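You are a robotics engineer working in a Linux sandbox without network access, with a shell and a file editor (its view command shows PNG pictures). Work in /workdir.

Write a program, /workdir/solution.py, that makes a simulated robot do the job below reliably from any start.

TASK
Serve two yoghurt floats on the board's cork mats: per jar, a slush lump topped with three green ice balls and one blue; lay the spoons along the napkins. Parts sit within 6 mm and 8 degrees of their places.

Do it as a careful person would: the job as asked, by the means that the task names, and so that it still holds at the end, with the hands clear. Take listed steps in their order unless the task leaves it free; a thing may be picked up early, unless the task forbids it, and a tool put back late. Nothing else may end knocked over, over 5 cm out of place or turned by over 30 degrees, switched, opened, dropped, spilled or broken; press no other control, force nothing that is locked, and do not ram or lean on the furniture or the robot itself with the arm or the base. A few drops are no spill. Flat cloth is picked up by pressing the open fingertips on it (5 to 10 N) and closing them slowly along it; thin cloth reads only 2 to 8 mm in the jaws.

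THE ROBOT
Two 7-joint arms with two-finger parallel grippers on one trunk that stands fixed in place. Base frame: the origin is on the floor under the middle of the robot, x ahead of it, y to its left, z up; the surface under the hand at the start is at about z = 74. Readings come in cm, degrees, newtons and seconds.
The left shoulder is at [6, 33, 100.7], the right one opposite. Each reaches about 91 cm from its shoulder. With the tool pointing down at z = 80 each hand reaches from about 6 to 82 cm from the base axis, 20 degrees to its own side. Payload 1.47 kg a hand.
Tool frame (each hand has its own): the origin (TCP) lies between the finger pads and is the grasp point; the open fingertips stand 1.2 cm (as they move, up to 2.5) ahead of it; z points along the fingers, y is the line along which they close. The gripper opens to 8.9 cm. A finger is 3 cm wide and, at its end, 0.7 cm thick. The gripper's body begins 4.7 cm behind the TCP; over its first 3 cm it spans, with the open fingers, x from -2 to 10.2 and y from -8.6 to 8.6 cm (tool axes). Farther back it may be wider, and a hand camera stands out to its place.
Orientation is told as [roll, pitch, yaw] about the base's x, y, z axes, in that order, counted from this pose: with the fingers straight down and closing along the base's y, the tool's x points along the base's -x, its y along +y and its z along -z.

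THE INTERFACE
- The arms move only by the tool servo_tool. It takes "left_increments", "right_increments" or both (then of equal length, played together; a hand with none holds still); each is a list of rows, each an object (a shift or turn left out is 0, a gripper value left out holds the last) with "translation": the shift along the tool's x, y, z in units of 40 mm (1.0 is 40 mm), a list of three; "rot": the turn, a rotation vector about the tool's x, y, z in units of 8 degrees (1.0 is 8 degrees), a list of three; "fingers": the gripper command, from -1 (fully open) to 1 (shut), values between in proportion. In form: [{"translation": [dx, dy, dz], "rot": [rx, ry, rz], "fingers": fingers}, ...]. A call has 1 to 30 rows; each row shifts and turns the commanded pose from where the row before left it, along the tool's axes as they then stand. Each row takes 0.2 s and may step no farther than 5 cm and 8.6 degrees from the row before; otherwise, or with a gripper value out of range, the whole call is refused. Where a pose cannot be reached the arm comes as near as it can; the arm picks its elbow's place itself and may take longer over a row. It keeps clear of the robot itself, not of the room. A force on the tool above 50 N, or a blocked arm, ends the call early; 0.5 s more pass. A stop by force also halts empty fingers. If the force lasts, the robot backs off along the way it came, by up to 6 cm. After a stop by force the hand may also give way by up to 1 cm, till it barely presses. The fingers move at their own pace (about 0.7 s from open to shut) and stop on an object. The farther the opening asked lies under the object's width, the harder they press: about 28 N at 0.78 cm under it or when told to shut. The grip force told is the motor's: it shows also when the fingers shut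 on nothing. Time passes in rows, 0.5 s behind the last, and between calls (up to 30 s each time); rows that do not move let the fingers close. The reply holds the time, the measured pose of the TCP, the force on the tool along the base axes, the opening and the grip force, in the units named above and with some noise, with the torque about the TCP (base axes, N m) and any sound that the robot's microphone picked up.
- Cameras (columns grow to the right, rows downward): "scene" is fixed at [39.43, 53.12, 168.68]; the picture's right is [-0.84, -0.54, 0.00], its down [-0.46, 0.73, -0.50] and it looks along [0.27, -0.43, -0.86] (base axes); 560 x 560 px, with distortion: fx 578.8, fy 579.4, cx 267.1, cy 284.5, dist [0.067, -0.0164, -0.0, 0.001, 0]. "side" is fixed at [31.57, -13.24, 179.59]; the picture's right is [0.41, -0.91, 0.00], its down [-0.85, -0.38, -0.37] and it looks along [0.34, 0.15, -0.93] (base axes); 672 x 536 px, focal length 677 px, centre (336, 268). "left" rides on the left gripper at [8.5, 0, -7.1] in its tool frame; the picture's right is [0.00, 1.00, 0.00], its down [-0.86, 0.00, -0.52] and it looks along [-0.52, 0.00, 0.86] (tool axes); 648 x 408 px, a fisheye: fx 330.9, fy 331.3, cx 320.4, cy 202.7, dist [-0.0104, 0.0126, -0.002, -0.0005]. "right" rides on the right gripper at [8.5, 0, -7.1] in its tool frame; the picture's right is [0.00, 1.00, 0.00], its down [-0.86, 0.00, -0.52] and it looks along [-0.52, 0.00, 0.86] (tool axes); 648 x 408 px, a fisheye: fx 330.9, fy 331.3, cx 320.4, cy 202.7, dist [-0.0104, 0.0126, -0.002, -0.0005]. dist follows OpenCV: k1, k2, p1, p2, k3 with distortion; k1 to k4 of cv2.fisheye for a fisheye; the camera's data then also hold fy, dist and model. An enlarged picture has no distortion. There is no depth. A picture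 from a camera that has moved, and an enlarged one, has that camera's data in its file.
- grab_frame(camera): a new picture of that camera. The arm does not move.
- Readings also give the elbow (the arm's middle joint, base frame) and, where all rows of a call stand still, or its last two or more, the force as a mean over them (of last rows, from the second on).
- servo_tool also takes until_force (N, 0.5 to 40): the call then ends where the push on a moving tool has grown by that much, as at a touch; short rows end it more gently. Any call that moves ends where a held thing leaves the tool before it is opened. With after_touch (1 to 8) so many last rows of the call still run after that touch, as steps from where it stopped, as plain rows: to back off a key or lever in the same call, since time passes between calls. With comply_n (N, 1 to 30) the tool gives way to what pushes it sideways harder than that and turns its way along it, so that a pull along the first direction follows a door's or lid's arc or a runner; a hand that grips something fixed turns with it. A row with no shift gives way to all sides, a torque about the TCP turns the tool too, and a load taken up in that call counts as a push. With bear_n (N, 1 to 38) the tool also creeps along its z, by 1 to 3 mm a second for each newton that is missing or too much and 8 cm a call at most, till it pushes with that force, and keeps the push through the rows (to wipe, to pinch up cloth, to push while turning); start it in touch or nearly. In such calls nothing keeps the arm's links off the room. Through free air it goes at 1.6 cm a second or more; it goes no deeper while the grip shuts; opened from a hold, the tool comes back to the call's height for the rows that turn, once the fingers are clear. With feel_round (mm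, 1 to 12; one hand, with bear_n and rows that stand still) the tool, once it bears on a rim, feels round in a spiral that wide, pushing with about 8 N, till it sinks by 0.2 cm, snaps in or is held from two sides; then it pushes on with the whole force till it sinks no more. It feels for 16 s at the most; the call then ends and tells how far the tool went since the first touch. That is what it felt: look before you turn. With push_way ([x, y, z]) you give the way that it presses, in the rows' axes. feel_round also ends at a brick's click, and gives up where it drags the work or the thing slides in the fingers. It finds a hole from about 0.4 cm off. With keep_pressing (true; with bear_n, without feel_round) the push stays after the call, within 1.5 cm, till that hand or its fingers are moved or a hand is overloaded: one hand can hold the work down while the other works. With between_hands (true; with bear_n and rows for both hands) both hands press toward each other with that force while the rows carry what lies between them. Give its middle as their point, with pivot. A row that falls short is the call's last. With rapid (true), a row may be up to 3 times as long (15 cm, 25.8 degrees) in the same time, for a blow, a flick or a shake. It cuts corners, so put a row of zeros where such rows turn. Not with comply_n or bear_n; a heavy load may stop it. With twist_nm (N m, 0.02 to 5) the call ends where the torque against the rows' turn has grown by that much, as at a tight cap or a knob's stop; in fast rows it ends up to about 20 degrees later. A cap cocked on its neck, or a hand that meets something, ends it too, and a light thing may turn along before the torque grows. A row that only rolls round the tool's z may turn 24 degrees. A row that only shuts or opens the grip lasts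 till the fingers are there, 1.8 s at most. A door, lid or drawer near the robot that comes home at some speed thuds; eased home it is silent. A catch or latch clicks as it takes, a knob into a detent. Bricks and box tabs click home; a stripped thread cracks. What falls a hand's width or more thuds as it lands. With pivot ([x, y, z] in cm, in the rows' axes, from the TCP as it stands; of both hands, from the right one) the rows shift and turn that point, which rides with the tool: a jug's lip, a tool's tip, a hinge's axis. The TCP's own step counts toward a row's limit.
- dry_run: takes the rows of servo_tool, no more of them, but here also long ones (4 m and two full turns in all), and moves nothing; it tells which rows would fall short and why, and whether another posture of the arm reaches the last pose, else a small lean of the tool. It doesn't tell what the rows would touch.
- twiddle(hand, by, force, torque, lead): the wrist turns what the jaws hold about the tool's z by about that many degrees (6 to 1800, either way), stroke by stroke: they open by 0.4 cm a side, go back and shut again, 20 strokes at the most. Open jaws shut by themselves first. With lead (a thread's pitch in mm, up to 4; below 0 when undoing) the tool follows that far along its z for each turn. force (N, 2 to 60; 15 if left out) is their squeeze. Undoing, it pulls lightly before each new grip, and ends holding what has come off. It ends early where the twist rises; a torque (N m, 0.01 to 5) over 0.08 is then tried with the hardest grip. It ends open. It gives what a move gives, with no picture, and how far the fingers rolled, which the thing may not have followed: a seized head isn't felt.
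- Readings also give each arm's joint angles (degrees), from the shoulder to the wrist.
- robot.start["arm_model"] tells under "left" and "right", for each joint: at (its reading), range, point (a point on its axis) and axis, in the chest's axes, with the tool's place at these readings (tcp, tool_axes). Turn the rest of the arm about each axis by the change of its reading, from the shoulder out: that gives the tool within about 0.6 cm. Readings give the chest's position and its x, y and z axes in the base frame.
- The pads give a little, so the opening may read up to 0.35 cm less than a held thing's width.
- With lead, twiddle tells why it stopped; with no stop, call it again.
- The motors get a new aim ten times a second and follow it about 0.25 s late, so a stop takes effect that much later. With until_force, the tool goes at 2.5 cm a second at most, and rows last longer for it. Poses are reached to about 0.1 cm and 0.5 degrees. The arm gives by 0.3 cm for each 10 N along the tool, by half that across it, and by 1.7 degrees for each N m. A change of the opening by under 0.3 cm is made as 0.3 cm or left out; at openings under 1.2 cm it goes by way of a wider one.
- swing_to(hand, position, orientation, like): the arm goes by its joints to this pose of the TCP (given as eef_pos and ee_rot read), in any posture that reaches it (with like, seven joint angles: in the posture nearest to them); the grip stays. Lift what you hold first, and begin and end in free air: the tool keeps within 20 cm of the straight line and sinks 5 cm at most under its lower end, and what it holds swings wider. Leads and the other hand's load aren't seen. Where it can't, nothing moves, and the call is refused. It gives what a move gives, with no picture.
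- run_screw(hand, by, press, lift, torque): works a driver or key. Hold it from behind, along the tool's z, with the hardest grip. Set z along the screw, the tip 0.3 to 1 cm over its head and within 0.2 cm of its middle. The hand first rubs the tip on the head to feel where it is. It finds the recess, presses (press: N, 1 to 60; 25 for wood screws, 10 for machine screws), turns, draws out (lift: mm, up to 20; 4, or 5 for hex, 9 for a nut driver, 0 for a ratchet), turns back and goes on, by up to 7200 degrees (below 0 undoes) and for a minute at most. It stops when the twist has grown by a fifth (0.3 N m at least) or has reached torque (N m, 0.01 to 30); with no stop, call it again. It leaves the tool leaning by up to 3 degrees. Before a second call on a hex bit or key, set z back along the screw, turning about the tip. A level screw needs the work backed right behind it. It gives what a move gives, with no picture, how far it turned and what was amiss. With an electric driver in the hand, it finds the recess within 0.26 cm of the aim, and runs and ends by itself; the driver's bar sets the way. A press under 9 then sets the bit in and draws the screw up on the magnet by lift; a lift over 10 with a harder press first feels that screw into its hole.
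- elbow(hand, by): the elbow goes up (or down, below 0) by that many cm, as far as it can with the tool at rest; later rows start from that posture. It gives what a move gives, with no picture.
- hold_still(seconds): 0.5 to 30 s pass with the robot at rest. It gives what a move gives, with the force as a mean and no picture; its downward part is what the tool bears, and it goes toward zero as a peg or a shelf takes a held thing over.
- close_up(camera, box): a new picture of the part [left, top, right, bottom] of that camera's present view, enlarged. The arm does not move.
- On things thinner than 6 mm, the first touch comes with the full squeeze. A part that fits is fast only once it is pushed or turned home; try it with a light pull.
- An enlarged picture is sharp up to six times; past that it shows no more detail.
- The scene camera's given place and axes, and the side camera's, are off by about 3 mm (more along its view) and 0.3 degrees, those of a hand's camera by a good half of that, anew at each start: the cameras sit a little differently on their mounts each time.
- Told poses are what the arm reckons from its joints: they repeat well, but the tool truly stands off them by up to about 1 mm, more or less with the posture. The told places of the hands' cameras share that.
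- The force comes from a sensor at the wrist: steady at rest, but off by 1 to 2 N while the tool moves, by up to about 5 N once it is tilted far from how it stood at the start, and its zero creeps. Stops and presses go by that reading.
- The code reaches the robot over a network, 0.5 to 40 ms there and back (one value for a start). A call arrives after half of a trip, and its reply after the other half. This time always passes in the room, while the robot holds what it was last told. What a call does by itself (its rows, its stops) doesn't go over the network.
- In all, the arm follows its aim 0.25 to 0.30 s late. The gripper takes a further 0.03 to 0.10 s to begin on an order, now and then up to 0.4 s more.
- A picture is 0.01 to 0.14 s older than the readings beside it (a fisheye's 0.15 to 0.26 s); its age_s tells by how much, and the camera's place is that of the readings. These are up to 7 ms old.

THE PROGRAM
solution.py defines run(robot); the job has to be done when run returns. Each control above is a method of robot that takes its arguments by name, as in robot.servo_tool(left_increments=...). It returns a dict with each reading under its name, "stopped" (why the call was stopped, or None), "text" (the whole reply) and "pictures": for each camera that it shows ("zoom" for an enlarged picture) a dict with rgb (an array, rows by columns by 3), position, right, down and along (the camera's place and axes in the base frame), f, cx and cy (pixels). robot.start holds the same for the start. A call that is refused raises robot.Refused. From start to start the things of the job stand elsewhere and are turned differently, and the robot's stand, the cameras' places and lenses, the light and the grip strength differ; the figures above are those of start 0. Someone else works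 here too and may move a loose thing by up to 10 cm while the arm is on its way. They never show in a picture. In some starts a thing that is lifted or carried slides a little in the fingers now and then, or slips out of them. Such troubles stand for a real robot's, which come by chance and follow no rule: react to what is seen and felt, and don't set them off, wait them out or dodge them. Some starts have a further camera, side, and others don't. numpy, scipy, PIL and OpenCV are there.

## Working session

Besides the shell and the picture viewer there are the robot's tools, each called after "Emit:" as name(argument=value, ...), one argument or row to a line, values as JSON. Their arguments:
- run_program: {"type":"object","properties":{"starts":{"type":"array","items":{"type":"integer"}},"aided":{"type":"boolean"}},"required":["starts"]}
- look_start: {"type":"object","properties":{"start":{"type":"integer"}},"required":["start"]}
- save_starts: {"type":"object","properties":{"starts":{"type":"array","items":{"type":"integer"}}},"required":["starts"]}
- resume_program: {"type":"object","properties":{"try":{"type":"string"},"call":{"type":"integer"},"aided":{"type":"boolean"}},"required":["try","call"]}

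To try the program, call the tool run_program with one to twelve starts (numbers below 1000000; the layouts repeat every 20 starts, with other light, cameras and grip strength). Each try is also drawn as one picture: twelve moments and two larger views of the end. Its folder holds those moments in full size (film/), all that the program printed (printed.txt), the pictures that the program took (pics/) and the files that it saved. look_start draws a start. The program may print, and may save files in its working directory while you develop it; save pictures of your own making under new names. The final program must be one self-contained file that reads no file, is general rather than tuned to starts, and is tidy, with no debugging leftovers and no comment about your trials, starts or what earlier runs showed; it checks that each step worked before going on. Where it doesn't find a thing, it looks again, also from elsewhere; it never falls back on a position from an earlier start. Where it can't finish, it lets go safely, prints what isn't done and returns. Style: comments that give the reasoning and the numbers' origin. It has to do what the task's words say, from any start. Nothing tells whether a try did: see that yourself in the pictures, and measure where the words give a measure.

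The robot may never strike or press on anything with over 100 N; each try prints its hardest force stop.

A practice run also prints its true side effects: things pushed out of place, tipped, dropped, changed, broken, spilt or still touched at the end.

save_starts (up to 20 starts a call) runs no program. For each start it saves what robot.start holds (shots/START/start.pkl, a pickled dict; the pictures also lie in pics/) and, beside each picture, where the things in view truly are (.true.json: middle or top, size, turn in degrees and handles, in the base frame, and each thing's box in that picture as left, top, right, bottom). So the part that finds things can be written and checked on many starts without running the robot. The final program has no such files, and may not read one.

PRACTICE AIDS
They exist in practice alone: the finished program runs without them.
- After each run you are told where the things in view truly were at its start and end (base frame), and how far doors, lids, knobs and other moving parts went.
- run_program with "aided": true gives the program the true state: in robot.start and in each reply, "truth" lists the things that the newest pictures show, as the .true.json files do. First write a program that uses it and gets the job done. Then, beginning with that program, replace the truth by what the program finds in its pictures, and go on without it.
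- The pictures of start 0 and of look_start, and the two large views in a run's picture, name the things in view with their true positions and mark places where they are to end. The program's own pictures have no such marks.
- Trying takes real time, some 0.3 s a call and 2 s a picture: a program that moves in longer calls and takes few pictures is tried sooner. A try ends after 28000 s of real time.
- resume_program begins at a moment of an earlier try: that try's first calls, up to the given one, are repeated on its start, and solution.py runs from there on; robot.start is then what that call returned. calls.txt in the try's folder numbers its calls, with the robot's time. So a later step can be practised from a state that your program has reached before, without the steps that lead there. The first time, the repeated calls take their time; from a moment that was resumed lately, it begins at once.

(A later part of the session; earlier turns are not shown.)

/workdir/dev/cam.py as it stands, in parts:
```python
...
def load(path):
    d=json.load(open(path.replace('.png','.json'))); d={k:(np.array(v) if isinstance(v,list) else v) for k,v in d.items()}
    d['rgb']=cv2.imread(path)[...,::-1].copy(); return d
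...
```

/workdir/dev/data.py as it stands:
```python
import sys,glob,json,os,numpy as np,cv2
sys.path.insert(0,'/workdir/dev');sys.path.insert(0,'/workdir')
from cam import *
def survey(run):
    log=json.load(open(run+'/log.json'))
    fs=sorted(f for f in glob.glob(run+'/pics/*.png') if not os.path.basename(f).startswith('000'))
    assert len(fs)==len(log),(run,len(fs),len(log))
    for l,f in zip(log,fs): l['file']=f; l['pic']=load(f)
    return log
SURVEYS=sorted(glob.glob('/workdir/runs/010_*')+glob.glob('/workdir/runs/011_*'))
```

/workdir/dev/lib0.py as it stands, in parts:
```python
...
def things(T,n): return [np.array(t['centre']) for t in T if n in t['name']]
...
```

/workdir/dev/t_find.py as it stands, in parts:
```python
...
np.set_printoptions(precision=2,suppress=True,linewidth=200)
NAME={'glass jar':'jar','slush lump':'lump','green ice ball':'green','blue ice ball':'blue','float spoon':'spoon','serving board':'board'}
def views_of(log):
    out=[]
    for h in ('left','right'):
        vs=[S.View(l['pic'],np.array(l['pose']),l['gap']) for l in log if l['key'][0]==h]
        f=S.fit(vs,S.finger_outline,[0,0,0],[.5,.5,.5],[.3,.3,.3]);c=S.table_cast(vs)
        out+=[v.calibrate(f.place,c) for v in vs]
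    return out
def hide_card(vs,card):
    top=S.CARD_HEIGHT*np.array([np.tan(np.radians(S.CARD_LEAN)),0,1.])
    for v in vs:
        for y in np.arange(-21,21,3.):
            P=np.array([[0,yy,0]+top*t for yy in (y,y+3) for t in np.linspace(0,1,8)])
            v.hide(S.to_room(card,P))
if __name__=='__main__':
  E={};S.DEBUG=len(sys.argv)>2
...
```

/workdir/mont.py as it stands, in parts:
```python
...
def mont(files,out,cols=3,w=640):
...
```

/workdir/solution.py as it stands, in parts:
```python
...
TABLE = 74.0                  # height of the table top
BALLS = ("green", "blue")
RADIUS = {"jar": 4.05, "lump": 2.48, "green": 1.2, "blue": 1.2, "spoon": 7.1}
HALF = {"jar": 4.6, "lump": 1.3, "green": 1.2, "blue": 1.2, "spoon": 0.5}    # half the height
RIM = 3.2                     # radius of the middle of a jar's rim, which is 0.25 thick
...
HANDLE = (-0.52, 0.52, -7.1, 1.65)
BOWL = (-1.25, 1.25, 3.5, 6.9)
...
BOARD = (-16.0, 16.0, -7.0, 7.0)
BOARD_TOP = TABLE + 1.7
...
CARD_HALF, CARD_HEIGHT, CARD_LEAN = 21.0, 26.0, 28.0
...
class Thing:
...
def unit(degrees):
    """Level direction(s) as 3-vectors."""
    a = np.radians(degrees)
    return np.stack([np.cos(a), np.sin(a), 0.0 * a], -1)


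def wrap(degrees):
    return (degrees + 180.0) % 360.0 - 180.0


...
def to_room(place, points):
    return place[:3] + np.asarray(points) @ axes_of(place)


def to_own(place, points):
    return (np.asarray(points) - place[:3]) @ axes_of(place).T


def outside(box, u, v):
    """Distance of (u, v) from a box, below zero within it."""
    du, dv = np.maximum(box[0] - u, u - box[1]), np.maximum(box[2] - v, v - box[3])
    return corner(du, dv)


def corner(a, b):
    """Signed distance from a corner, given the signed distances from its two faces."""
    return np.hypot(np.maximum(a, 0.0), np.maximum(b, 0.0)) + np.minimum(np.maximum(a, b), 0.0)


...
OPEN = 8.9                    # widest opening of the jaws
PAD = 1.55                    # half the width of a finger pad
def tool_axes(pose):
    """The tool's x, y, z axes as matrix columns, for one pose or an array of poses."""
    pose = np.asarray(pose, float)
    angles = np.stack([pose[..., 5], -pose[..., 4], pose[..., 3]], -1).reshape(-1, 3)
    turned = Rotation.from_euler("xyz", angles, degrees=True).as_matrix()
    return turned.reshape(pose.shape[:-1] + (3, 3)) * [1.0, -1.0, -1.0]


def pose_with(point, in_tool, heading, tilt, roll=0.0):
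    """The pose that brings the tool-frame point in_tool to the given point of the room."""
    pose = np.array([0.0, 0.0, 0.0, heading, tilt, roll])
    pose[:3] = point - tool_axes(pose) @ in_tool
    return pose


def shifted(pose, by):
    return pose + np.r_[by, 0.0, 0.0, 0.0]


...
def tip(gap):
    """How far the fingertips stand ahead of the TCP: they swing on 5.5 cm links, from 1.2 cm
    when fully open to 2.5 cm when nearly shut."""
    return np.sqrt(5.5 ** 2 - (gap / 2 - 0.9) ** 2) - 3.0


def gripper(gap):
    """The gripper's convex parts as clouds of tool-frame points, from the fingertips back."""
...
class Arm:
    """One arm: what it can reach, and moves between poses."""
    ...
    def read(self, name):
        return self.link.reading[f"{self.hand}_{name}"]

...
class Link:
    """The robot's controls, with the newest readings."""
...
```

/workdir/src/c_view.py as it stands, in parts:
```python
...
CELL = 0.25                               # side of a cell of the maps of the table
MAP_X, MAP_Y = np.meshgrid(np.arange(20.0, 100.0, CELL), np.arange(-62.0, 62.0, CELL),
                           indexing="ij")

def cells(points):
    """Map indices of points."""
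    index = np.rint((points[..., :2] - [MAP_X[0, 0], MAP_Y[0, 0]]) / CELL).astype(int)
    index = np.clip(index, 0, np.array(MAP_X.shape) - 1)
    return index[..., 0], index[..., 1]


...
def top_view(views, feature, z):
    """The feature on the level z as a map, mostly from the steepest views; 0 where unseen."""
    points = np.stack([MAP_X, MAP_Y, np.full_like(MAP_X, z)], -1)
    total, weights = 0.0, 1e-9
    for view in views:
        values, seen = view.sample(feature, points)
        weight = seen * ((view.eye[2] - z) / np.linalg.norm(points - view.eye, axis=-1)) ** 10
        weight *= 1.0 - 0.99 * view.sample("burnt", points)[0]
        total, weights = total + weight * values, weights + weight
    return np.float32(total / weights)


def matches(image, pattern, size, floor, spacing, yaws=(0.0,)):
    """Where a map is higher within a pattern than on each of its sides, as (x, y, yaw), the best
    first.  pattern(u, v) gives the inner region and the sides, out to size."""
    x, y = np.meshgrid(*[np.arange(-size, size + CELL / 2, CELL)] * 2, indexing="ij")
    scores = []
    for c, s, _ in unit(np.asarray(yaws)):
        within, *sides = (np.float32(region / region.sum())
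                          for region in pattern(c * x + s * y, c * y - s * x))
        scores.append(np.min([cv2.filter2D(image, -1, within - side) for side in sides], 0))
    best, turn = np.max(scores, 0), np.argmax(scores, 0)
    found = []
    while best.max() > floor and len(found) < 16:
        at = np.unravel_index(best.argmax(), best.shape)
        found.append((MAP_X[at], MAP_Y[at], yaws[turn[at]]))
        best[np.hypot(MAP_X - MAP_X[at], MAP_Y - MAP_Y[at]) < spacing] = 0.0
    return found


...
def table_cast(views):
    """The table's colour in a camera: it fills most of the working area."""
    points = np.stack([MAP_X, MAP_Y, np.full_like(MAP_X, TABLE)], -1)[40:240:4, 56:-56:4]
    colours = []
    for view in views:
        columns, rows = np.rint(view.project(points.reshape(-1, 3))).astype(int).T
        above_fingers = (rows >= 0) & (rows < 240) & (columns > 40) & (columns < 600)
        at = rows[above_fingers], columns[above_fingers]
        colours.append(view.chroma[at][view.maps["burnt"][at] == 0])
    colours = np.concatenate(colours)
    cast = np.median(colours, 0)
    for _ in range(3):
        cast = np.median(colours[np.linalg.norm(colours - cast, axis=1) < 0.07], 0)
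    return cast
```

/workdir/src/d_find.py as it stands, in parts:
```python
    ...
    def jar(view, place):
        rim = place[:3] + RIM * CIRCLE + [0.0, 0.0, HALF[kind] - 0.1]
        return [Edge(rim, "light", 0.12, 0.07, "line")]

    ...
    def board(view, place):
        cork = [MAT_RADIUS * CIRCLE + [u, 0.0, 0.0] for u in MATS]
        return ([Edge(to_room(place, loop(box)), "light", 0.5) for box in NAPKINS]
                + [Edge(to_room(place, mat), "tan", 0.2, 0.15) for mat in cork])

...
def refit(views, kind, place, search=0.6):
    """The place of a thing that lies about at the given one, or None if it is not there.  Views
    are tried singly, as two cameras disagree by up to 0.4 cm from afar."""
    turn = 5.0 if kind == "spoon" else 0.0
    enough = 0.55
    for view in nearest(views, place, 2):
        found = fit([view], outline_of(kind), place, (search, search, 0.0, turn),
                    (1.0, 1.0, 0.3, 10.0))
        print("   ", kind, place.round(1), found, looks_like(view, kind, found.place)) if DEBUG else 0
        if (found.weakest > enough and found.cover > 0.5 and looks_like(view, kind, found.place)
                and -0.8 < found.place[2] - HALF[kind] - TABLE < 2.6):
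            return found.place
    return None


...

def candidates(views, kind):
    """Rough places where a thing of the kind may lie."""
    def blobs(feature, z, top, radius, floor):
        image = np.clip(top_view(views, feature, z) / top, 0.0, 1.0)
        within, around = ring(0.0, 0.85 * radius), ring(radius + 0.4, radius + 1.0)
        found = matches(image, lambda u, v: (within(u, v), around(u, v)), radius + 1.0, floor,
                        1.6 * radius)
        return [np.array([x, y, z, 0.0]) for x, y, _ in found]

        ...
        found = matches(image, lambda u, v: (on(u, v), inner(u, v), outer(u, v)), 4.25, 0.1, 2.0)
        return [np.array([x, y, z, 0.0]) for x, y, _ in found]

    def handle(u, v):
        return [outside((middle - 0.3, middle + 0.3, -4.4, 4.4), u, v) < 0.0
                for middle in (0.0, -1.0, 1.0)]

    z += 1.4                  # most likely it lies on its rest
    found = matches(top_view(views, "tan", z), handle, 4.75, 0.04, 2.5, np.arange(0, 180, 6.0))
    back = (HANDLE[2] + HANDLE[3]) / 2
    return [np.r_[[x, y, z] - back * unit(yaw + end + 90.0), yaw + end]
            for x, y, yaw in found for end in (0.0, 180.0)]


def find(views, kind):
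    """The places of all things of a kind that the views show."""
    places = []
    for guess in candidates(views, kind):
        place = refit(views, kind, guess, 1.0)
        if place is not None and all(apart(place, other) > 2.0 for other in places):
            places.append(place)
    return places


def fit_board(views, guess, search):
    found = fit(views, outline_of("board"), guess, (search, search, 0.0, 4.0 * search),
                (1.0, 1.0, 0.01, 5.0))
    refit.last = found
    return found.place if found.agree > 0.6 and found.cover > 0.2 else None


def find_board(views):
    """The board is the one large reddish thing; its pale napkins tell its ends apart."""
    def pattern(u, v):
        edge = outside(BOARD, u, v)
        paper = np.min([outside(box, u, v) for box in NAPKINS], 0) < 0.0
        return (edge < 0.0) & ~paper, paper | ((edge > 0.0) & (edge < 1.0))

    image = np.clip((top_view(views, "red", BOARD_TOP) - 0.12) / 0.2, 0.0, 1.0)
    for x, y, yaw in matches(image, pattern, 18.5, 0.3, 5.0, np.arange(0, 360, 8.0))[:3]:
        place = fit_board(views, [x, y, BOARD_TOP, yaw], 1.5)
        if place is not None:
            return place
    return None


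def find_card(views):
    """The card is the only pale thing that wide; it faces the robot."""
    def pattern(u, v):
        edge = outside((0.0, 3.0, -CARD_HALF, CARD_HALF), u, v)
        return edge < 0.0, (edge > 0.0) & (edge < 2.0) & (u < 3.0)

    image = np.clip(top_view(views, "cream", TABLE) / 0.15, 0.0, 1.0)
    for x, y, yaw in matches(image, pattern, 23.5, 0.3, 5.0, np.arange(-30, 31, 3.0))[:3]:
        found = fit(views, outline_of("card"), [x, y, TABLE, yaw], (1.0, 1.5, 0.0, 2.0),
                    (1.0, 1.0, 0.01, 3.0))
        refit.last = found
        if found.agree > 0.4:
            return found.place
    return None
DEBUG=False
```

View /workdir/m.png

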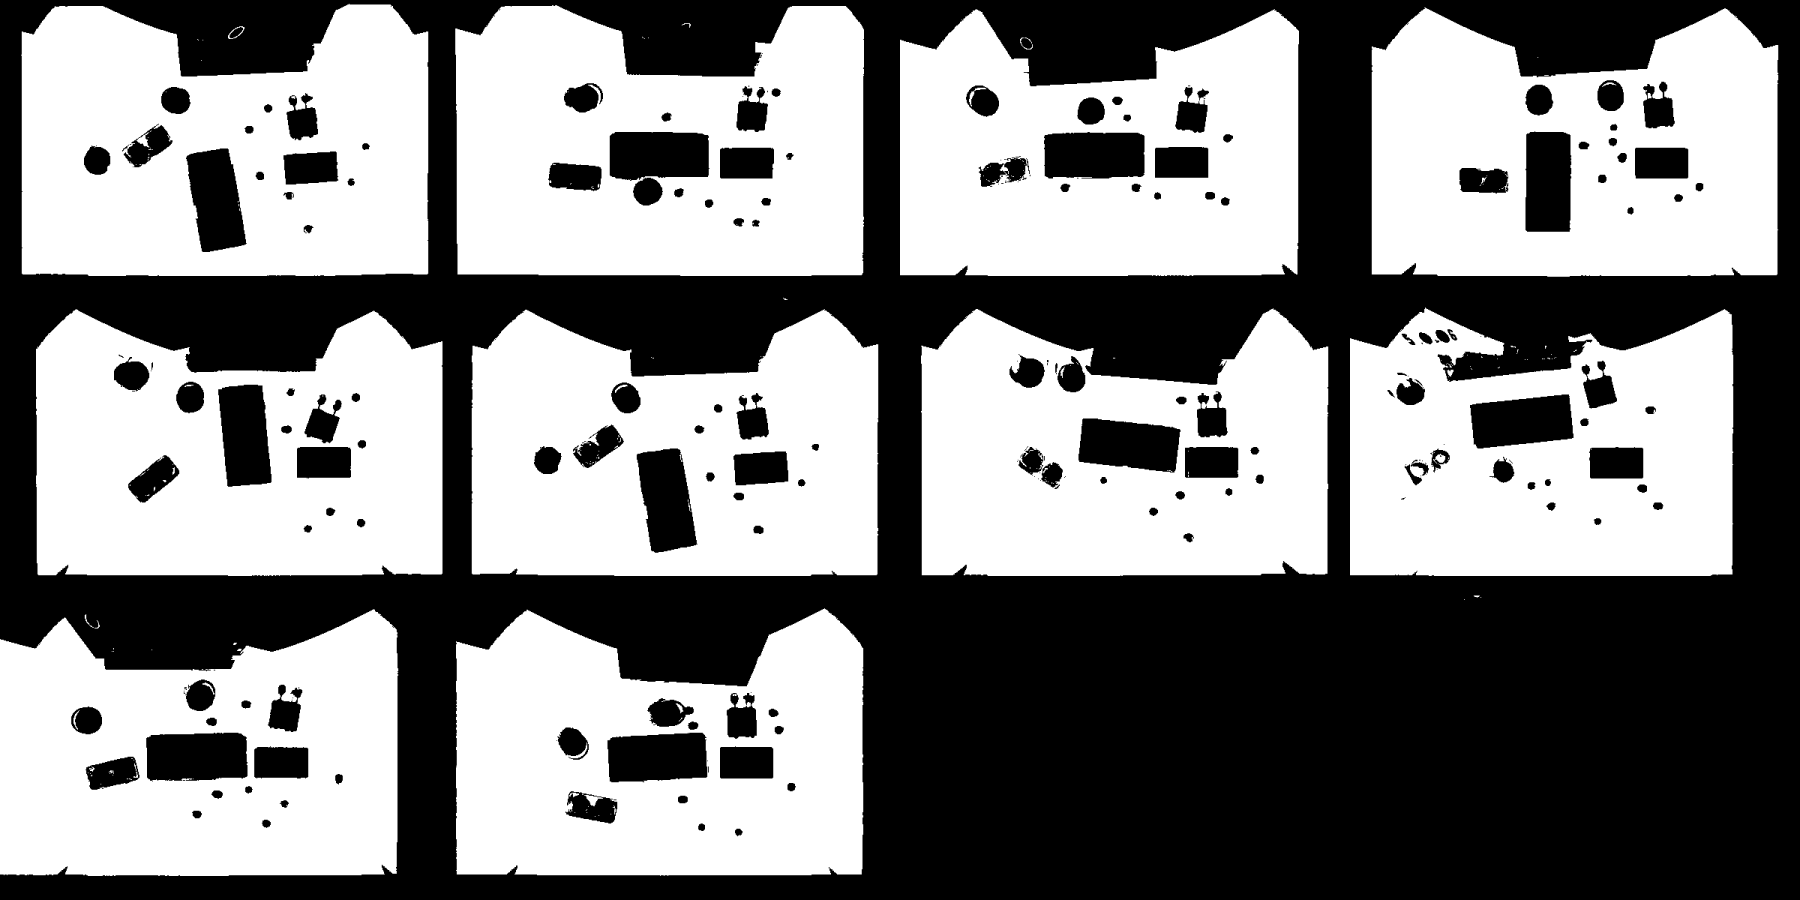

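```bash
cd /workdir; grep -n -i -B1 -A12 "drag\|until_force" runs/006_start3/solution.py | sed -n 1,60p | cut -c1-170; grep -n -i "drag\|push" runs/006_start3/printed.txt | head -8 | cut -c1-250
```

```text
76-    x.go('right',[40,-30,100],R)
77:    # drag test
78-    m=B(-11,0);R=rpy(0,0,60)
79-    x.go('left',[60.5,15.1,90],R,fingers=1-2*.1/8.9)
80-    x.go('left',[60.5,15.1,81.2+2.45+.6],R,step=1);x.still();x.show('left')
81:    x.go('left',[60.5,15.1,81.2+2.45-.5],R,step=.07,until_force=1.5);x.still();x.show('left')
82-    p=x.cmd['left'][0]
83-    x.go('left',p+[0,0,-.1],R);x.still();x.show('left');near(x.truth([],'left'),m,'')
84-    x.go('left',p+[-.7,.5,-.1],R,step=.1);x.still();x.show('left');near(x.truth([],'left'),m,'')
85-    x.go('left',p+[-.7,.5,8],R,step=1);near(x.truth([],'left'),m,'')
86-    x.go('left',[40,35,100],rpy(0,0,0))
87-    x.zoom('side',[*B(-3,0),80],14)
```

```bash
cd /workdir && python3 - <<'E'
s=open('src/c_view.py').read()
s=s.replace("np.arange(20.0, 100.0, CELL), np.arange(-62.0, 62.0, CELL)","np.arange(18.0, 100.0, CELL), np.arange(-70.0, 70.0, CELL)")
s=s.replace("[40:240:4, 56:-56:4]","[48:240:4, 80:-80:4]")
s=s.replace("def matches(image, pattern, size, floor, spacing, yaws=(0.0,)):","def matches(image, area, pattern, size, floor, spacing, yaws=(0.0,)):")
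s=s.replace("best, turn = np.max(scores, 0), np.argmax(scores, 0)","best, turn = np.max(scores, 0) * area, np.argmax(scores, 0)")
s=s.replace('''    """Where a map is higher within a pattern than on each of its sides, as (x, y, yaw), the best
    first.  pattern(u, v) gives the inner region and the sides, out to size."""''','''    """Where in the area a map is higher within a pattern than on each of its sides, as (x, y, yaw),
    the best first.  pattern(u, v) gives the inner region and the sides, out to size."""''')
s=s.replace('''def cells(points):''','''def level(z):
    """The maps' cells as points at the height z."""
    return np.stack([MAP_X, MAP_Y, np.full_like(MAP_X, z)], -1)


def cells(points):''')
s=s.replace("    points = np.stack([MAP_X, MAP_Y, np.full_like(MAP_X, z)], -1)\n    total","    points = level(z)\n    total").replace("np.stack([MAP_X, MAP_Y, np.full_like(MAP_X, TABLE)], -1)[48","level(TABLE)[48")
open('src/c_view.py','w').write(s)
s=open('src/d_find.py').read()
s=s.replace("def candidates(views, kind):","def candidates(views, kind, area):").replace("def find(views, kind):","def find(views, kind, area):").replace("candidates(views, kind):","candidates(views, kind, area):")
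s=s.replace("def find_board(views):","def find_board(views, area):").replace("def find_card(views):","def find_card(views, area):")
s=s.replace("matches(image, lambda","matches(image, area, lambda").replace("matches(image, pattern","matches(image, area, pattern").replace('z), handle,','z), area, handle,')
s=s.replace("enough = 0.55","enough = 0.4 if kind in BALLS else 0.55       # the balls' colours tell much by themselves")
s=s.replace("    refit.last = found\n","").replace("        refit.last = found\n","").replace("    "+"    if found.agree > 0.4","        if found.agree > 0.4")
s=s.replace("\n            if found.agree > 0.4","\n        if found.agree > 0.4")
s=s.replace("DEBUG=False\n",'''

def bare_table(views):
    """The cells that show nothing but the table, and the table's whole top."""
    bare = (top_view(views, "tint", TABLE) < 0.085) & (top_view(views, "light", TABLE) > 0.45)
    labels = ndimage.label(ndimage.binary_opening(bare, iterations=4))[0]
    largest = labels == np.bincount(labels[labels > 0], minlength=1).argmax()
    top = np.zeros(bare.shape, np.uint8)
    cv2.fillConvexPoly(top, cv2.convexHull(cv2.findNonZero(np.uint8(largest))), 1)
    return bare, ndimage.binary_erosion(top, iterations=4)
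DEBUG=False
''')
open('src/d_find.py','w').write(s)
E
grep -n "agree > 0.4" -B3 -A3 src/d_find.py
cat > src/e_plan.py <<'E'


# ---------------------------------------------------------------------------------------------
# What stands on the table, and the choice of hand, hold and way.

TRAVEL = 90.0                 # TCP height at which the hand and a held lump clear a served jar
ABOVE_RIM = 0.2               # the fingers don't fit into a jar with a load: they stop this high
HEADINGS = np.arange(0.0, 360.0, 15.0)


@dataclass
class Jaws:
    """Openings for one kind of thing.  The pads press with 33 N for each cm by which the asked
    opening lies under the read one: some 4 N on ice and slush, well below the 7 N that dent."""
    wide: float               # on the way down to it
    asked: float              # to hold it
    holding: tuple            # what the opening reads with it in the grip
    loose: float              # to let it go


JAWS = {"jar": Jaws(OPEN, 0.0, (7.1, 8.3), OPEN), "lump": Jaws(6.6, 4.6, (4.4, 5.2), 5.6),
        "green": Jaws(4.0, 2.05, (1.9, 2.6), 3.0), "spoon": Jaws(2.6, 0.0, (0.5, 1.4), 2.2)}
JAWS["blue"] = JAWS["green"]


@dataclass
class Goal:
    place: np.ndarray
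    jar: Thing = None         # the jar that the thing goes into, if any


@dataclass
class Hold:
    """How the hand stands to a thing."""
    middle: np.ndarray        # the thing's middle in the tool frame
    heading: float            # for a spoon, counted from the spoon's yaw
    tilt: float
    roll: float
    cost: float
    family: tuple             # a thing taken by one hold can be put down by any of its family


def holds(kind):
    """The holds for a kind of thing.  Tilting adds reach, about 4 cm for each 10 degrees."""
    end = tip(np.mean(JAWS[kind].holding))
    found = []

    def add(on_thing, in_tool, headings, tilt, roll, cost, family):
        axes = tool_axes([0.0, 0.0, 0.0, headings[0], tilt, roll])
        middle = np.array(in_tool) - np.array(on_thing) @ axes
        found.extend(Hold(middle, heading, tilt, roll, cost, family) for heading in headings)

    for tilt in np.arange(-16.0 if kind == "spoon" else 0.0, 41.0, 8.0):
        sin, cos = np.sin(np.radians(tilt)), np.cos(np.radians(tilt))
        cost = (tilt / 24.0) ** 2
        if kind == "jar":
            # As near the belly as the rim allows: there is room for 5.55 cm behind the tips.
            below_rim = min(5.1, (5.55 - 3.33 * sin) / cos)
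            add((0, 0, HALF[kind] - below_rim), (0, 0, end), HEADINGS, tilt, 0.0, 2 * cost, tilt)
        elif kind == "lump":
            # By its upper half, so that it hangs well into the jar's mouth before it is let go.
            add((0, 0, 0.5 * PAD * sin - 0.1), (0, 0, end), HEADINGS, tilt, 0.0, 2 * cost, tilt)
        elif kind in BALLS:
            # The pads' lowest corners go 0.95 below its middle, or less if it lies in a hollow.
            for low, extra in ((0.95, 0.0), (0.55, 1.5)):
                depth = min(0.8, (low - PAD * (1.0 - sin) * sin) / cos)
                if depth > 0.3:
                    add((0, 0, 0), (-PAD * sin, 0, end - depth), HEADINGS, tilt, 0.0,
                        cost + extra, None)
        else:
            # Midway between the forks of its rest, the pads' lowest corners 0.2 above its underside.
            for heading, roll in itertools.product((90.0, 270.0), (0.0, -10.0, 10.0)):
                add((0, -2.8, PAD * abs(sin) - 0.3 + 0.01 * abs(roll)), (0, 0, end), [heading],
                    tilt, roll, 0.5 * cost + 0.1 * abs(roll), (heading, tilt, roll))
    return found


class Room:
    """What is known to stand on the table."""

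    def __init__(self):
        self.things, self.board, self.card = [], None, None
        self.area = None          # the map's cells in which things can lie
        self.clutter = {}         # the distance from other things, by their height

    def loose(self, kind):
        return [thing for thing in self.things if thing.kind == kind and not thing.served]

    def map_clutter(self, views, bare):
        """Whatever is neither bare table nor known is dish or mould, both 0.9 high, or the
        spoons' wooden rest, whose forks are 2.5 high."""
        rest = ~bare & self.area & (outside(BOARD, *to_own(self.board, level(TABLE)).T[:2]).T > 1.5)
        for thing in self.things:
            # From the side a jar hides the table out to some 7 cm from its axis.
            reach = {"jar": 7.5, "green": 2.2, "blue": 2.2}.get(thing.kind, 0.0)
            rest &= np.hypot(MAP_X - thing.place[0], MAP_Y - thing.place[1]) >= reach
        wood = rest & (top_view(views, "red", TABLE) > 0.25)
        self.clutter = {}
        for top, taken in ((TABLE + 0.9, ndimage.binary_closing(rest, iterations=4)),
                           (TABLE + 2.5, wood)):
            taken = ndimage.binary_opening(taken, np.ones((4, 4)))
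            if taken.any():
                self.clutter[top] = CELL * ndimage.distance_transform_edt(~taken) - CELL

    def clearance(self, points, skip=()):
        """The distance of each point from all but the things to skip.  Heights are known better
        than outlines, so room above a flat thing counts five times."""
        def over(top):
            return 5.0 * (points[..., 2] - top)

        def own(place):
            return np.moveaxis(to_own(place, points), -1, 0)

        room = np.minimum(over(TABLE), corner(outside(BOARD, *own(self.board)[:2]), over(BOARD_TOP)))
        for top, distance in self.clutter.items():
            if top < TABLE + 1.0 or not any(thing.kind == "spoon" for thing in skip):
                room = np.minimum(room, corner(distance[cells(points)], over(top)))
        if self.card is not None:
            u, v, z = own(self.card)
            lean = np.radians(CARD_LEAN)
            before = corner(z * np.sin(lean) - u * np.cos(lean), np.abs(v) - CARD_HALF)
            room = np.minimum(room, corner(before, z - CARD_HEIGHT))
        low, high = points.reshape(-1, 3).min(0) - 12.0, points.reshape(-1, 3).max(0) + 12.0
        for thing in self.things:
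            if thing in skip or (thing.place[:3] < low).any() or (thing.place[:3] > high).any():
                continue
            u, v, z = own(thing.place)
            if thing.kind == "spoon":
                beside = np.minimum(outside(HANDLE, u, v), outside(BOWL, u, v))
            elif thing.kind == "jar":
                beside = np.hypot(u, v) - np.interp(z, (-0.6, 4.6), (RADIUS["jar"], RIM + 0.15))
            else:
                beside = np.hypot(u, v) - RADIUS[thing.kind]
            room = np.minimum(room, corner(beside, 2.0 * (z - HALF[thing.kind])))
        return room

    def room_at(self, poses, cloud, skip=()):
        """The least clearance of a cloud of tool-frame points at each pose."""
        points = poses[:, None, :3] + np.einsum("nij,pj->npi", tool_axes(poses), cloud)
        return self.clearance(points, skip).min(1)


def pose_for(arm, kind, hold, goal, middle=None):
    """The pose in which the hand takes or lets go a thing at the goal."""
    heading = hold.heading + (goal.place[3] if kind == "spoon" else 0.0)
    bearing = arm.bearing(goal.place)
    pose = pose_with(goal.place[:3], hold.middle if middle is None else middle,
                     bearing + wrap(heading - bearing), hold.tilt, hold.roll)
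    if goal.jar is not None:
        corner_of_pad = tool_axes(pose) @ [-PAD, 0.0, tip(JAWS[kind].asked)]
        pose[2] = goal.jar.place[2] + HALF["jar"] + ABOVE_RIM - corner_of_pad[2]
    return pose


def raised(pose, z=TRAVEL):
    return shifted(pose, [0.0, 0.0, max(z - pose[2], 0.0)])


def rate(room, arm, poses, gaps, skip):
    """How well each pose suits the arm: 0 at best, -inf if it is out of reach or has no room.
    All obstacles stand on the table, so the way straight down to a free pose is free."""
    slack = np.minimum(arm.slack(poses), arm.slack([raised(pose) for pose in poses]))
    clear = np.zeros(len(poses))
    if (slack > 0.0).any():
        cloud = np.vstack(gripper(gaps[0]) + gripper(gaps[1])[0:8:4])
        clear[slack > 0.0] = room.room_at(poses[slack > 0.0], cloud, skip)
    twist = np.abs(poses[:, 3] - arm.bearing(poses))
    score = -(2.0 * np.maximum(1.5 - clear, 0.0) ** 2 + 0.5 * np.maximum(2.0 - slack, 0.0)
              + (twist / 150.0) ** 2)
    return np.where(clear > 0.15, score, -np.inf)


def ranked(room, arm, thing, goal, choices, middle=None):
    """The best (score, hold) of each family for the thing at the goal."""
    jaws = JAWS[thing.kind]
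    poses = np.array([pose_for(arm, thing.kind, hold, goal, middle) for hold in choices])
    skip = [thing] + [other for other in room.things if goal.jar and other.served]
    scores = rate(room, arm, poses, (jaws.wide, np.mean(jaws.holding)), skip)
    best = {}
    for score, hold in zip(scores - [hold.cost for hold in choices], choices):
        if score > best.get(hold.family, (-np.inf,))[0]:
            best[hold.family] = score, hold
    return best


@dataclass
class Plan:
    score: float
    arm: Arm
    thing: Thing
    hold: Hold
    goal: Goal


def plan_move(room, arms, things, goal):
    """The best way to bring one of the things to the goal.  If no hand can do it well in one go,
    the plan ends at a free spot of the table from which it can be taken anew."""
    kind = things[0].kind
    choices = holds(kind)

    def options(thing, at):
        return [ranked(room, arm, thing, at, choices) for arm in arms]

    def join(thing, first, last, at):
        plans = [Plan(score + put[family][0], arm, thing, hold, at)
                 for arm, take, put in zip(arms, first, last)
                 for family, (score, hold) in take.items() if family in put]
        return max(plans, key=lambda plan: plan.score, default=Plan(-np.inf, None, thing, None, at))

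    takes = {thing: options(thing, Goal(thing.place)) for thing in things}
    puts = options(things[0], goal)
    best = max((join(thing, takes[thing], puts, goal) for thing in things),
               key=lambda plan: plan.score)
    detour = 8.0              # what a second handling costs, in the units of the scores
    if best.score < -detour:
        thing = max(things, key=lambda thing: max(
            [score for take in takes[thing] for score, _ in take.values()], default=-np.inf))
        for spot in itertools.islice(free_spots(room, thing, goal), 60 if kind == "spoon" else 8):
            there = options(thing, spot)
            first = join(thing, takes[thing], there, spot)
            first.score += join(thing, there, puts, goal).score - detour
            best = max(best, first, key=lambda plan: plan.score)
    return best if np.isfinite(best.score) else None


def free_spots(room, thing, goal):
    """Bare spots where both hands reach, on which the thing can be set down for a moment."""
    points = np.array(list(itertools.product(np.arange(32.0, 70.0, 3.0), np.arange(-24.0, 25.0, 3.0),
                                             [TABLE + 0.8])))
    spare = room.clearance(points) - RADIUS[thing.kind]
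    spare[~room.area[cells(points)]] = 0.0
    merit = np.minimum(spare, 3.5) - 0.05 * np.hypot(points[:, 0] - 45.0, 2.0 * points[:, 1])
    for k in np.argsort(-merit):
        if spare[k] > 1.0:
            for yaw in np.arange(0.0, 360.0, 30.0) if thing.kind == "spoon" else [0.0]:
                yield Goal(np.r_[points[k, :2], TABLE + HALF[thing.kind], yaw])


def route(room, arm, goal, cloud, heights, skip=()):
    """Waypoints to a pose: up, across and down, as low and as straight as there is room for."""
    start = arm.aim
    across = unit(np.degrees(np.arctan2(*(goal - start)[1::-1])) + 90.0)
    ways = sorted(itertools.product(heights, (0.0, -8.0, 8.0, -15.0, 15.0, -24.0, 24.0),
                                    (0.5, 0.25, 0.75)),
                  key=lambda way: way[0] + 0.12 * abs(way[1]))
    best = -np.inf, None
    for height, aside, part in ways:
        first, last = raised(start, height), raised(goal, height)
        middle = shifted(first + part * (last - first), aside * across)
        poses = np.vstack([np.linspace(a, b, 3 + int(np.abs(b - a).max() / 2.0))
                           for a, b in ((first, middle), (middle, last))])
        room_left = room.room_at(poses, cloud, skip)
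        # Where the way begins or ends in a tight place, it need not be roomier than that.
        margin = min(room_left.min() - min(1.5, room_left[0], room_left[-1]) + 0.2,
                     arm.slack(poses).min() + 0.8)
        if margin > best[0]:
            best = margin, [first, middle, last, goal] if aside else [first, last, goal]
        if margin > 0.0:
            break
    return best[1]
E
cat > dev/t_plan.py <<'E'
from t_find import *
import pickle
class R: pass
def arms_of(s):
    r=R();r.start=pickle.load(open(f'/workdir/shots/{s}/start.pkl','rb'));l=S.Link(r);return [S.Arm(l,h) for h in S.HANDS]
def truth_of(s):
    T={}
    for f in glob.glob(f'/workdir/shots/{s}/pics/*.true.json'):
        d=json.load(open(f));d=d if isinstance(d,list) else d.get('things',d)
        for t in d: T[t['name'],tuple(t['centre'])]=t
    return list(T.values())
def simulate(room,arms):
    b=room.board;out=[];jars=[]
    def do(kind,goal):
        for leg in range(3):
            if not room.loose(kind): out.append(kind[0]+'?');return
            p=S.plan_move(room,arms,room.loose(kind),goal)
            if p is None: out.append(kind[0]+'FAIL');return
            out.append(f"{kind[0]}{p.arm.hand[0].upper()}{p.hold.tilt:.0f}"+(f"r{p.hold.roll:.0f}" if p.hold.roll else '')+f"({p.score:.0f})"+('' if p.goal is goal else '>>'))
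            p.thing.place=p.goal.place.copy()
            if p.goal is goal: p.thing.served=True;return p.thing
    for u in S.MATS: jars.append(do('jar',S.Goal(np.r_[S.to_room(b,[u,0,4.1]),0])))
    if None in jars: return out
    for j in jars: do('lump',S.Goal(j.place+[0,0,.1,0],j))
    for j in jars:
        for k,a in S.TOPPING: do(k,S.Goal(j.place+np.r_[1.7*S.unit(b[3]+a)+[0,0,2.6],0],j))
    for n in S.NAPKINS: do('spoon',S.Goal(np.r_[S.to_room(b,[n[0]+2,.1,.5]),b[3]]))
    return out
def room_of(vs):
    room=S.Room();bare,room.area=S.bare_table(vs);room.card=S.find_card(vs,room.area);hide_card(vs,room.card)
    u,v=S.to_own(room.card,S.level(74)).transpose(2,0,1)[:2];room.area&=S.outside((0,99,-21,21),u,v)>1
    room.board=S.find_board(vs,room.area)
    room.things=[S.Thing(k,p) for k in ('jar','lump','green','blue','spoon') for p in S.find(vs,k,room.area)]
    room.map_clutter(vs,bare);return room
if __name__=='__main__':
  if sys.argv[1]=='s':
    ims=[]
    for run in SURVEYS:
        s=int(run.split('start')[1]);t0=time.time();room=room_of(views_of(survey(run)));t1=time.time()
        im=np.dstack([room.area*120]+[(d<=0)*255 for d in room.clutter.values()]);ims.append(np.uint8(im[::-1,::-1]))
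        print(s,len(room.things),*simulate(room,arms_of(s)),round(t1-t0),round(time.time()-t1))
    from mont import mont;mont(ims,'/workdir/m.png',4,400)
  else:
    for s in range(20):
        T=truth_of(s);room=S.Room();room.area=S.MAP_X>0
        room.board=[np.r_[t['centre'][:2],75.7,t['yaw']] for t in T if t['name']=='serving board'][0]
        room.things=[S.Thing(NAME[t['name']],np.r_[t['centre'],t['yaw']]) for t in T if t['name'] in NAME and t['name']!='serving board']
        print(s,room.board[[0,1,3]].round(),*simulate(room,arms_of(s)))
E
cat src/[a-z]_*.py > solution.py; cd dev; python3 t_plan.py s & python3 t_plan.py t > /tmp/t.txt; wait; cat /tmp/t.txt
```

```text
156-    for x, y, yaw in matches(image, area, pattern, 23.5, 0.3, 5.0, np.arange(-30, 31, 3.0))[:3]:
157-        found = fit(views, outline_of("card"), [x, y, TABLE, yaw], (1.0, 1.5, 0.0, 2.0),
158-                    (1.0, 1.0, 0.01, 3.0))
159:        if found.agree > 0.4:
160-            return found.place
161-    return None
162-
26 14 jL0(-0) jL8(-0) lL0(-0) lL0(-0) gL0(-0) gR0(-0) gL0(-0) bR0(-0) gR0(-0) gR8(-0) gFAIL bR0(-0) sR24(-2) sR24(-2) 6 3
5 14 jL0(-0) jL8(-0) lL0(-0) lL0(-0) gL0(-0) gL0(-0) gL0(-0) bL0(-0) gR0(-0) gL8(-2) gR16(-2) bR0(-0) sR24(-2) sR24(-2) 6 2
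27 14 jL8(-0) jL8(-0) lL0(-0) lL0(-0) gL0(-0) gL0(-0) gR0(-0) bL0(-0) gR0(-0) gR0(-0) gL16(-1) bR8(-1) sR24(-2) sR24(-2) 6 2
35 14 jL8(-1) jR8(-1) lL0(-0) lL0(-0) gR0(-0) gR0(-0) gL0(-0) bR0(-0) gR0(-0) gR0(-0) gR0(-0) bL0(-0) sR24(-2) sR24(-2) 6 3
37 15 jL8(-1) jL16(-3) lL0(-0) lR8(-1) gR0(-0) gR0(-0) gR0(-0) bL0(-0) gR0(-0) gR8(-0) gFAIL bR16(-1) sR24(-2) sFAIL 6 3
5046 14 jL0(-0) jL8(-1) lL0(-0) lL0(-0) gL0(-0) gL0(-0) gR0(-0) bR0(-0) gR8(-0) gR0(-0) gFAIL bR0(-0) sR24(-1) sR24(-2) 5 3
5049 15 jL24(-4) jL24(-4) lL0(-0) lL0(-0) gL0(-0) gL0(-0) gL0(-0) bL0(-0) gR0(-0) gR8(-0) gR0(-0) bR0(-0) sR24(-2) sR24(-2) 5 2
5051 15 jL0(-0) jL16(-2) lL0(-0) lL0(-0) gL0(-0) gL0(-0) gL8(-0) bL0(-0) gL0(-1) gR0(-1) gR0(-2) bL0(-0) sR32(-3) sR24(-2) 5 2
5052 14 jL0(-0) jL16(-2) lL0(-0) lL0(-0) gL0(-0) gL0(-0) gL0(-0) bL0(-0) gL8(-0) gR0(-0) gR16(-2) bR0(-0) sR24(-1) sR24(-1) 5 2
5058 14 jL0(-0) jL8(-0) lL0(-0) lL0(-0) gL0(-0) gR0(-0) gR0(-0) bL0(-0) gR0(-0) gR0(-0) gR16(-0) bR0(-1) sR24(-1) sR24(-1) 5 2
0 [73.  3. 95.] jR8(-1) jL8(-0) lL24(-4) lL8(-0) gR0(-0) gR0(-0) gR0(-0) bR0(-0) gL0(-0) gL0(-0) gL8(-0) bL0(-0) sFAIL sFAIL
1 [ 56.   6. -85.] jL0(-0) jL0(-0) lL0(-0) lL0(-0) gR0(-0) gR0(-0) gR0(-0) bL0(-0) gR0(-0) gL8(-0) gR8(-0) bR8(-0) sR24(-2) sR24(-2)
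2 [  65.    2. -178.] jL16(-2) jL0(-0) lL16(-2) lL0(-0) gL0(-1) gL0(-1) gL0(-1) bL0(-0) gR0(-0) gR0(-0) gR16(-1) bR0(-0) sFAIL sR24(-2)
3 [ 60.   4. -92.] jL0(-0) jL8(-0) lL0(-0) lL0(-0) gL0(-0) gL0(-0) gL0(-0) bR0(-0) gL8(-0) gR8(-0) gR32(-2) bR16(-1) sR24(-2) sR24(-2)
4 [63. -0. -3.] jL16(-2) jL24(-4) lL0(-0) lL8(-0) gL0(-0) gR0(-0) gR0(-0) bR0(-0) gR0(-0) gR24(-1) gR32(-2) bR0(-0) sR24(-2) sR32(-3)
5 [ 58.   5. -90.] jL0(-0) jL8(-0) lL0(-0) lL0(-0) gL0(-0) gL0(-0) gL0(-0) bL0(-0) gR0(-0) gL8(-0) gR24(-2) bR0(-0) sR24(-2) sR24(-2)
6 [44.  3. 10.] jL0(-0) jL8(-0) lL0(-0) lL0(-0) gL0(-0) gR0(-0) gL0(-0) bR0(-0) gR0(-0) gR0(-0) gR8(-0) bR0(-0) sR24(-2) sR24(-2)
7 [ 58.  10. -90.] jL8(-0) jL8(-0) lL0(-0) lL0(-0) gL0(-0) gL0(-0) gR0(-0) bL0(-0) gR0(-0) gR0(-0) gR24(-1) bR8(-0) sR24(-2) sR24(-2)
8 [ 58.  -5. -90.] jL0(-0) jL8(-0) lL0(-0) lL0(-0) gL0(-0) gL0(-0) gR0(-0) bR8(-0) gR0(-0) gR0(-0) gL16(-1) bR16(-1) sR24(-2) sR24(-2)
9 [ 62.  -2. -97.] jL24(-4) jL24(-4) lL0(-0) lL0(-0) gL0(-0) gL0(-0) gL0(-0) bL0(-0) gR0(-0) gR0(-0) gR8(-0) bR0(-0) sR24(-2) sR24(-2)
10 [ 46.   8. 162.] jL0(-0) jL0(-0) lL0(-0) lL0(-0) gL0(-0) gR0(-0) gL0(-0) bR0(-0) gR8(-0) gR8(-0) gR16(-1) bR8(-0) sL32(-3) sL40(-4)
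11 [ 69.  17. -84.] jL0(-0) jL16(-2) lL0(-0) lL0(-0) gL0(-0) gL0(-0) gL8(-0) bL0(-0) gL8(-0) gL16(-1) gR0(-1) bL0(-0) sR32(-3) sR24(-2)
12 [ 57.   9. -89.] jL0(-0) jL16(-2) lL0(-0) lL0(-0) gL0(-0) gL0(-0) gL0(-0) bL0(-0) gR0(-0) gL8(-0) gR16(-1) bR0(-0) sR24(-2) sR24(-2)
13 [ 62.   4. -84.] jL0(-0) jL8(-0) lL0(-0) lL0(-0) gL0(-0) gL0(-0) gR0(-0) bR16(-1) gR8(-0) gL16(-1) gL24(-1) bR24(-1) sR24(-2) sR24(-2)
14 [56.  9.  0.] jL0(-0) jL8(-1) lL0(-0) lL0(-0) gR0(-0) gR0(-0) gR0(-0) bR0(-0) gR0(-0) gR8(-0) gR24(-2) bR24(-1) sR24(-2) sR24(-2)
15 [49.  9.  0.] jL8(-1) jR8(-1) lL0(-0) lL0(-0) gR0(-0) gL0(-0) gR0(-0) bR0(-0) gR0(-0) gR0(-0) gR0(-0) bL0(-0) sR24(-2) sR24(-2)
16 [68. 16. 99.] jL8(-0) jL8(-0) lL8(-0) lL0(-0) gL0(-0) gL0(-0) gR0(-0) bL0(-0) gR0(-2) gL32(-4) gR32(-4) bL32(-3) sFAIL sFAIL
17 [64. -7.  5.] jL8(-1) jL16(-3) lL0(-0) lR8(-1) gR0(-0) gR0(-0) gR0(-0) bL0(-0) gR0(-0) gR0(-0) gR8(-0) bR16(-1) sR24(-2) sR40r-10(-9)
18 [ 57.   6. -87.] jL0(-0) jL8(-0) lL0(-0) lL0(-0) gL0(-0) gR0(-0) gR0(-0) bL0(-0) gR0(-0) gR0(-0) gR16(-1) bR0(-0) sR24(-2) sR24(-2)
19 [  41.   -2. -169.] jL0(-0) jR8(-0) lL0(-0) lL0(-0) gR0(-0) gR0(-0) gR0(-0) bL0(-0) gR0(-0) gR8(-0) gL16(-1) bR0(-0) sR24(-2) sR24(-3)
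```

```bash
cd /workdir/dev; python3 - <<'E'
from t_plan import *
room=S.Room();room.board=np.array([60,0,75.7,90.]);b=room.board
room.things=[S.Thing('jar',np.r_[S.to_room(b,[u,0,4.1]),0]) for u in S.MATS]
cloud=np.vstack(S.gripper(2.0));end=S.tip(1.0)
for head in (90,270):
  print('heading',head,'tilts',*range(-24,57,8))
  for v in (-6,-5,-4,-2.8,-1.5,0,.5,1,1.5):
    o=[]
    for t in range(-24,57,8):
        s=abs(np.sin(np.radians(t)))
        p=S.pose_with(S.to_room(b,[-3,v+.1,.2+1.55*s]),[0,0,end],b[3]+head,t)
        pts=p[:3]+cloud@S.tool_axes(p).T;pts=pts[pts[:,2]>77]
        o.append(room.clearance(pts).min())
    print(f'{v:5}',np.array(o).round(1))
for run in SURVEYS:
    if run.endswith(('t26','37','5046')):
        room=room_of(views_of(survey(run)));print(run[-4:],[(t.kind,t.place.round(1).tolist()) for t in room.things if t.kind=='spoon' or t.kind=='green' and abs(t.place[0]-52)<2],list(room.clutter))
E
```

```text
heading 90 tilts -24 -16 -8 0 8 16 24 32 40 48 56
   -6 [-0.7 -0.3  0.3  1.   1.9  2.9  3.7  3.7  3.8  3.9  4. ]
   -5 [-1.2 -0.7 -0.3  0.3  1.1  2.   3.   3.2  3.3  3.3  3.4]
   -4 [-1.6 -1.2 -0.7 -0.3  0.4  1.2  2.1  2.7  2.8  2.9  2.9]
 -2.8 [-1.6 -1.6 -1.3 -0.8 -0.3  0.3  1.1  1.9  2.2  2.3  2.3]
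 -1.5 [-1.4 -1.5 -1.6 -1.5 -1.  -0.4  0.2  0.9  1.7  1.8  1.8]
    0 [-0.6 -1.2 -1.5 -1.6 -1.6 -1.3 -0.7 -0.1  0.5  1.2  1.6]
  0.5 [-0.3 -0.9 -1.4 -1.6 -1.5 -1.5 -1.  -0.5  0.2  0.8  1.3]
    1 [-0.  -0.5 -1.1 -1.6 -1.6 -1.5 -1.3 -0.8 -0.3  0.3  0.8]
  1.5 [ 0.3 -0.3 -0.8 -1.4 -1.6 -1.6 -1.5 -1.1 -0.6 -0.1  0.4]
heading 270 tilts -24 -16 -8 0 8 16 24 32 40 48 56
   -6 [ 3.7  2.9  1.9  1.   0.3 -0.3 -0.7 -1.2 -1.6 -1.8 -1.9]
   -5 [ 3.   2.   1.1  0.3 -0.3 -0.7 -1.2 -1.6 -1.7 -1.7 -1.7]
   -4 [ 2.1  1.2  0.4 -0.3 -0.7 -1.2 -1.6 -1.7 -1.6 -1.6 -1.4]
 -2.8 [ 1.1  0.3 -0.3 -0.8 -1.3 -1.6 -1.6 -1.5 -1.3 -0.9 -0.5]
 -1.5 [ 0.2 -0.4 -1.  -1.5 -1.6 -1.5 -1.4 -1.  -0.5  0.1  0.6]
    0 [-0.7 -1.3 -1.6 -1.6 -1.5 -1.2 -0.6  0.   0.7  1.3  1.6]
  0.5 [-1.  -1.5 -1.5 -1.6 -1.4 -0.9 -0.3  0.3  1.   1.6  1.7]
    1 [-1.3 -1.5 -1.6 -1.6 -1.1 -0.5 -0.   0.7  1.4  1.7  1.8]
  1.5 [-1.5 -1.6 -1.6 -1.4 -0.8 -0.3  0.3  1.   1.8  1.9  1.9]
rt26 [('green', [51.1, -12.0, 75.2, 0.0]), ('green', [51.7, -31.4, 75.1, 0.0]), ('spoon', [70.9, -23.3, 75.8, 279.6]), ('spoon', [71.7, -28.2, 76.0, 279.6])] [74.9, 76.5]
rt37 [('green', [53.2, -35.1, 75.4, 0.0]), ('spoon', [71.2, -30.9, 75.9, 250.2]), ('spoon', [69.4, -35.8, 75.9, 250.2]), ('spoon', [64.1, -28.5, 75.9, 69.2])] [74.9, 76.5]
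5046 [('green', [51.4, -31.0, 75.2, 0.0]), ('green', [51.0, -11.9, 75.1, 0.0]), ('spoon', [71.7, -28.2, 76.0, 278.9]), ('spoon', [70.7, -23.3, 75.9, 279.1])] [74.9, 76.5]
```

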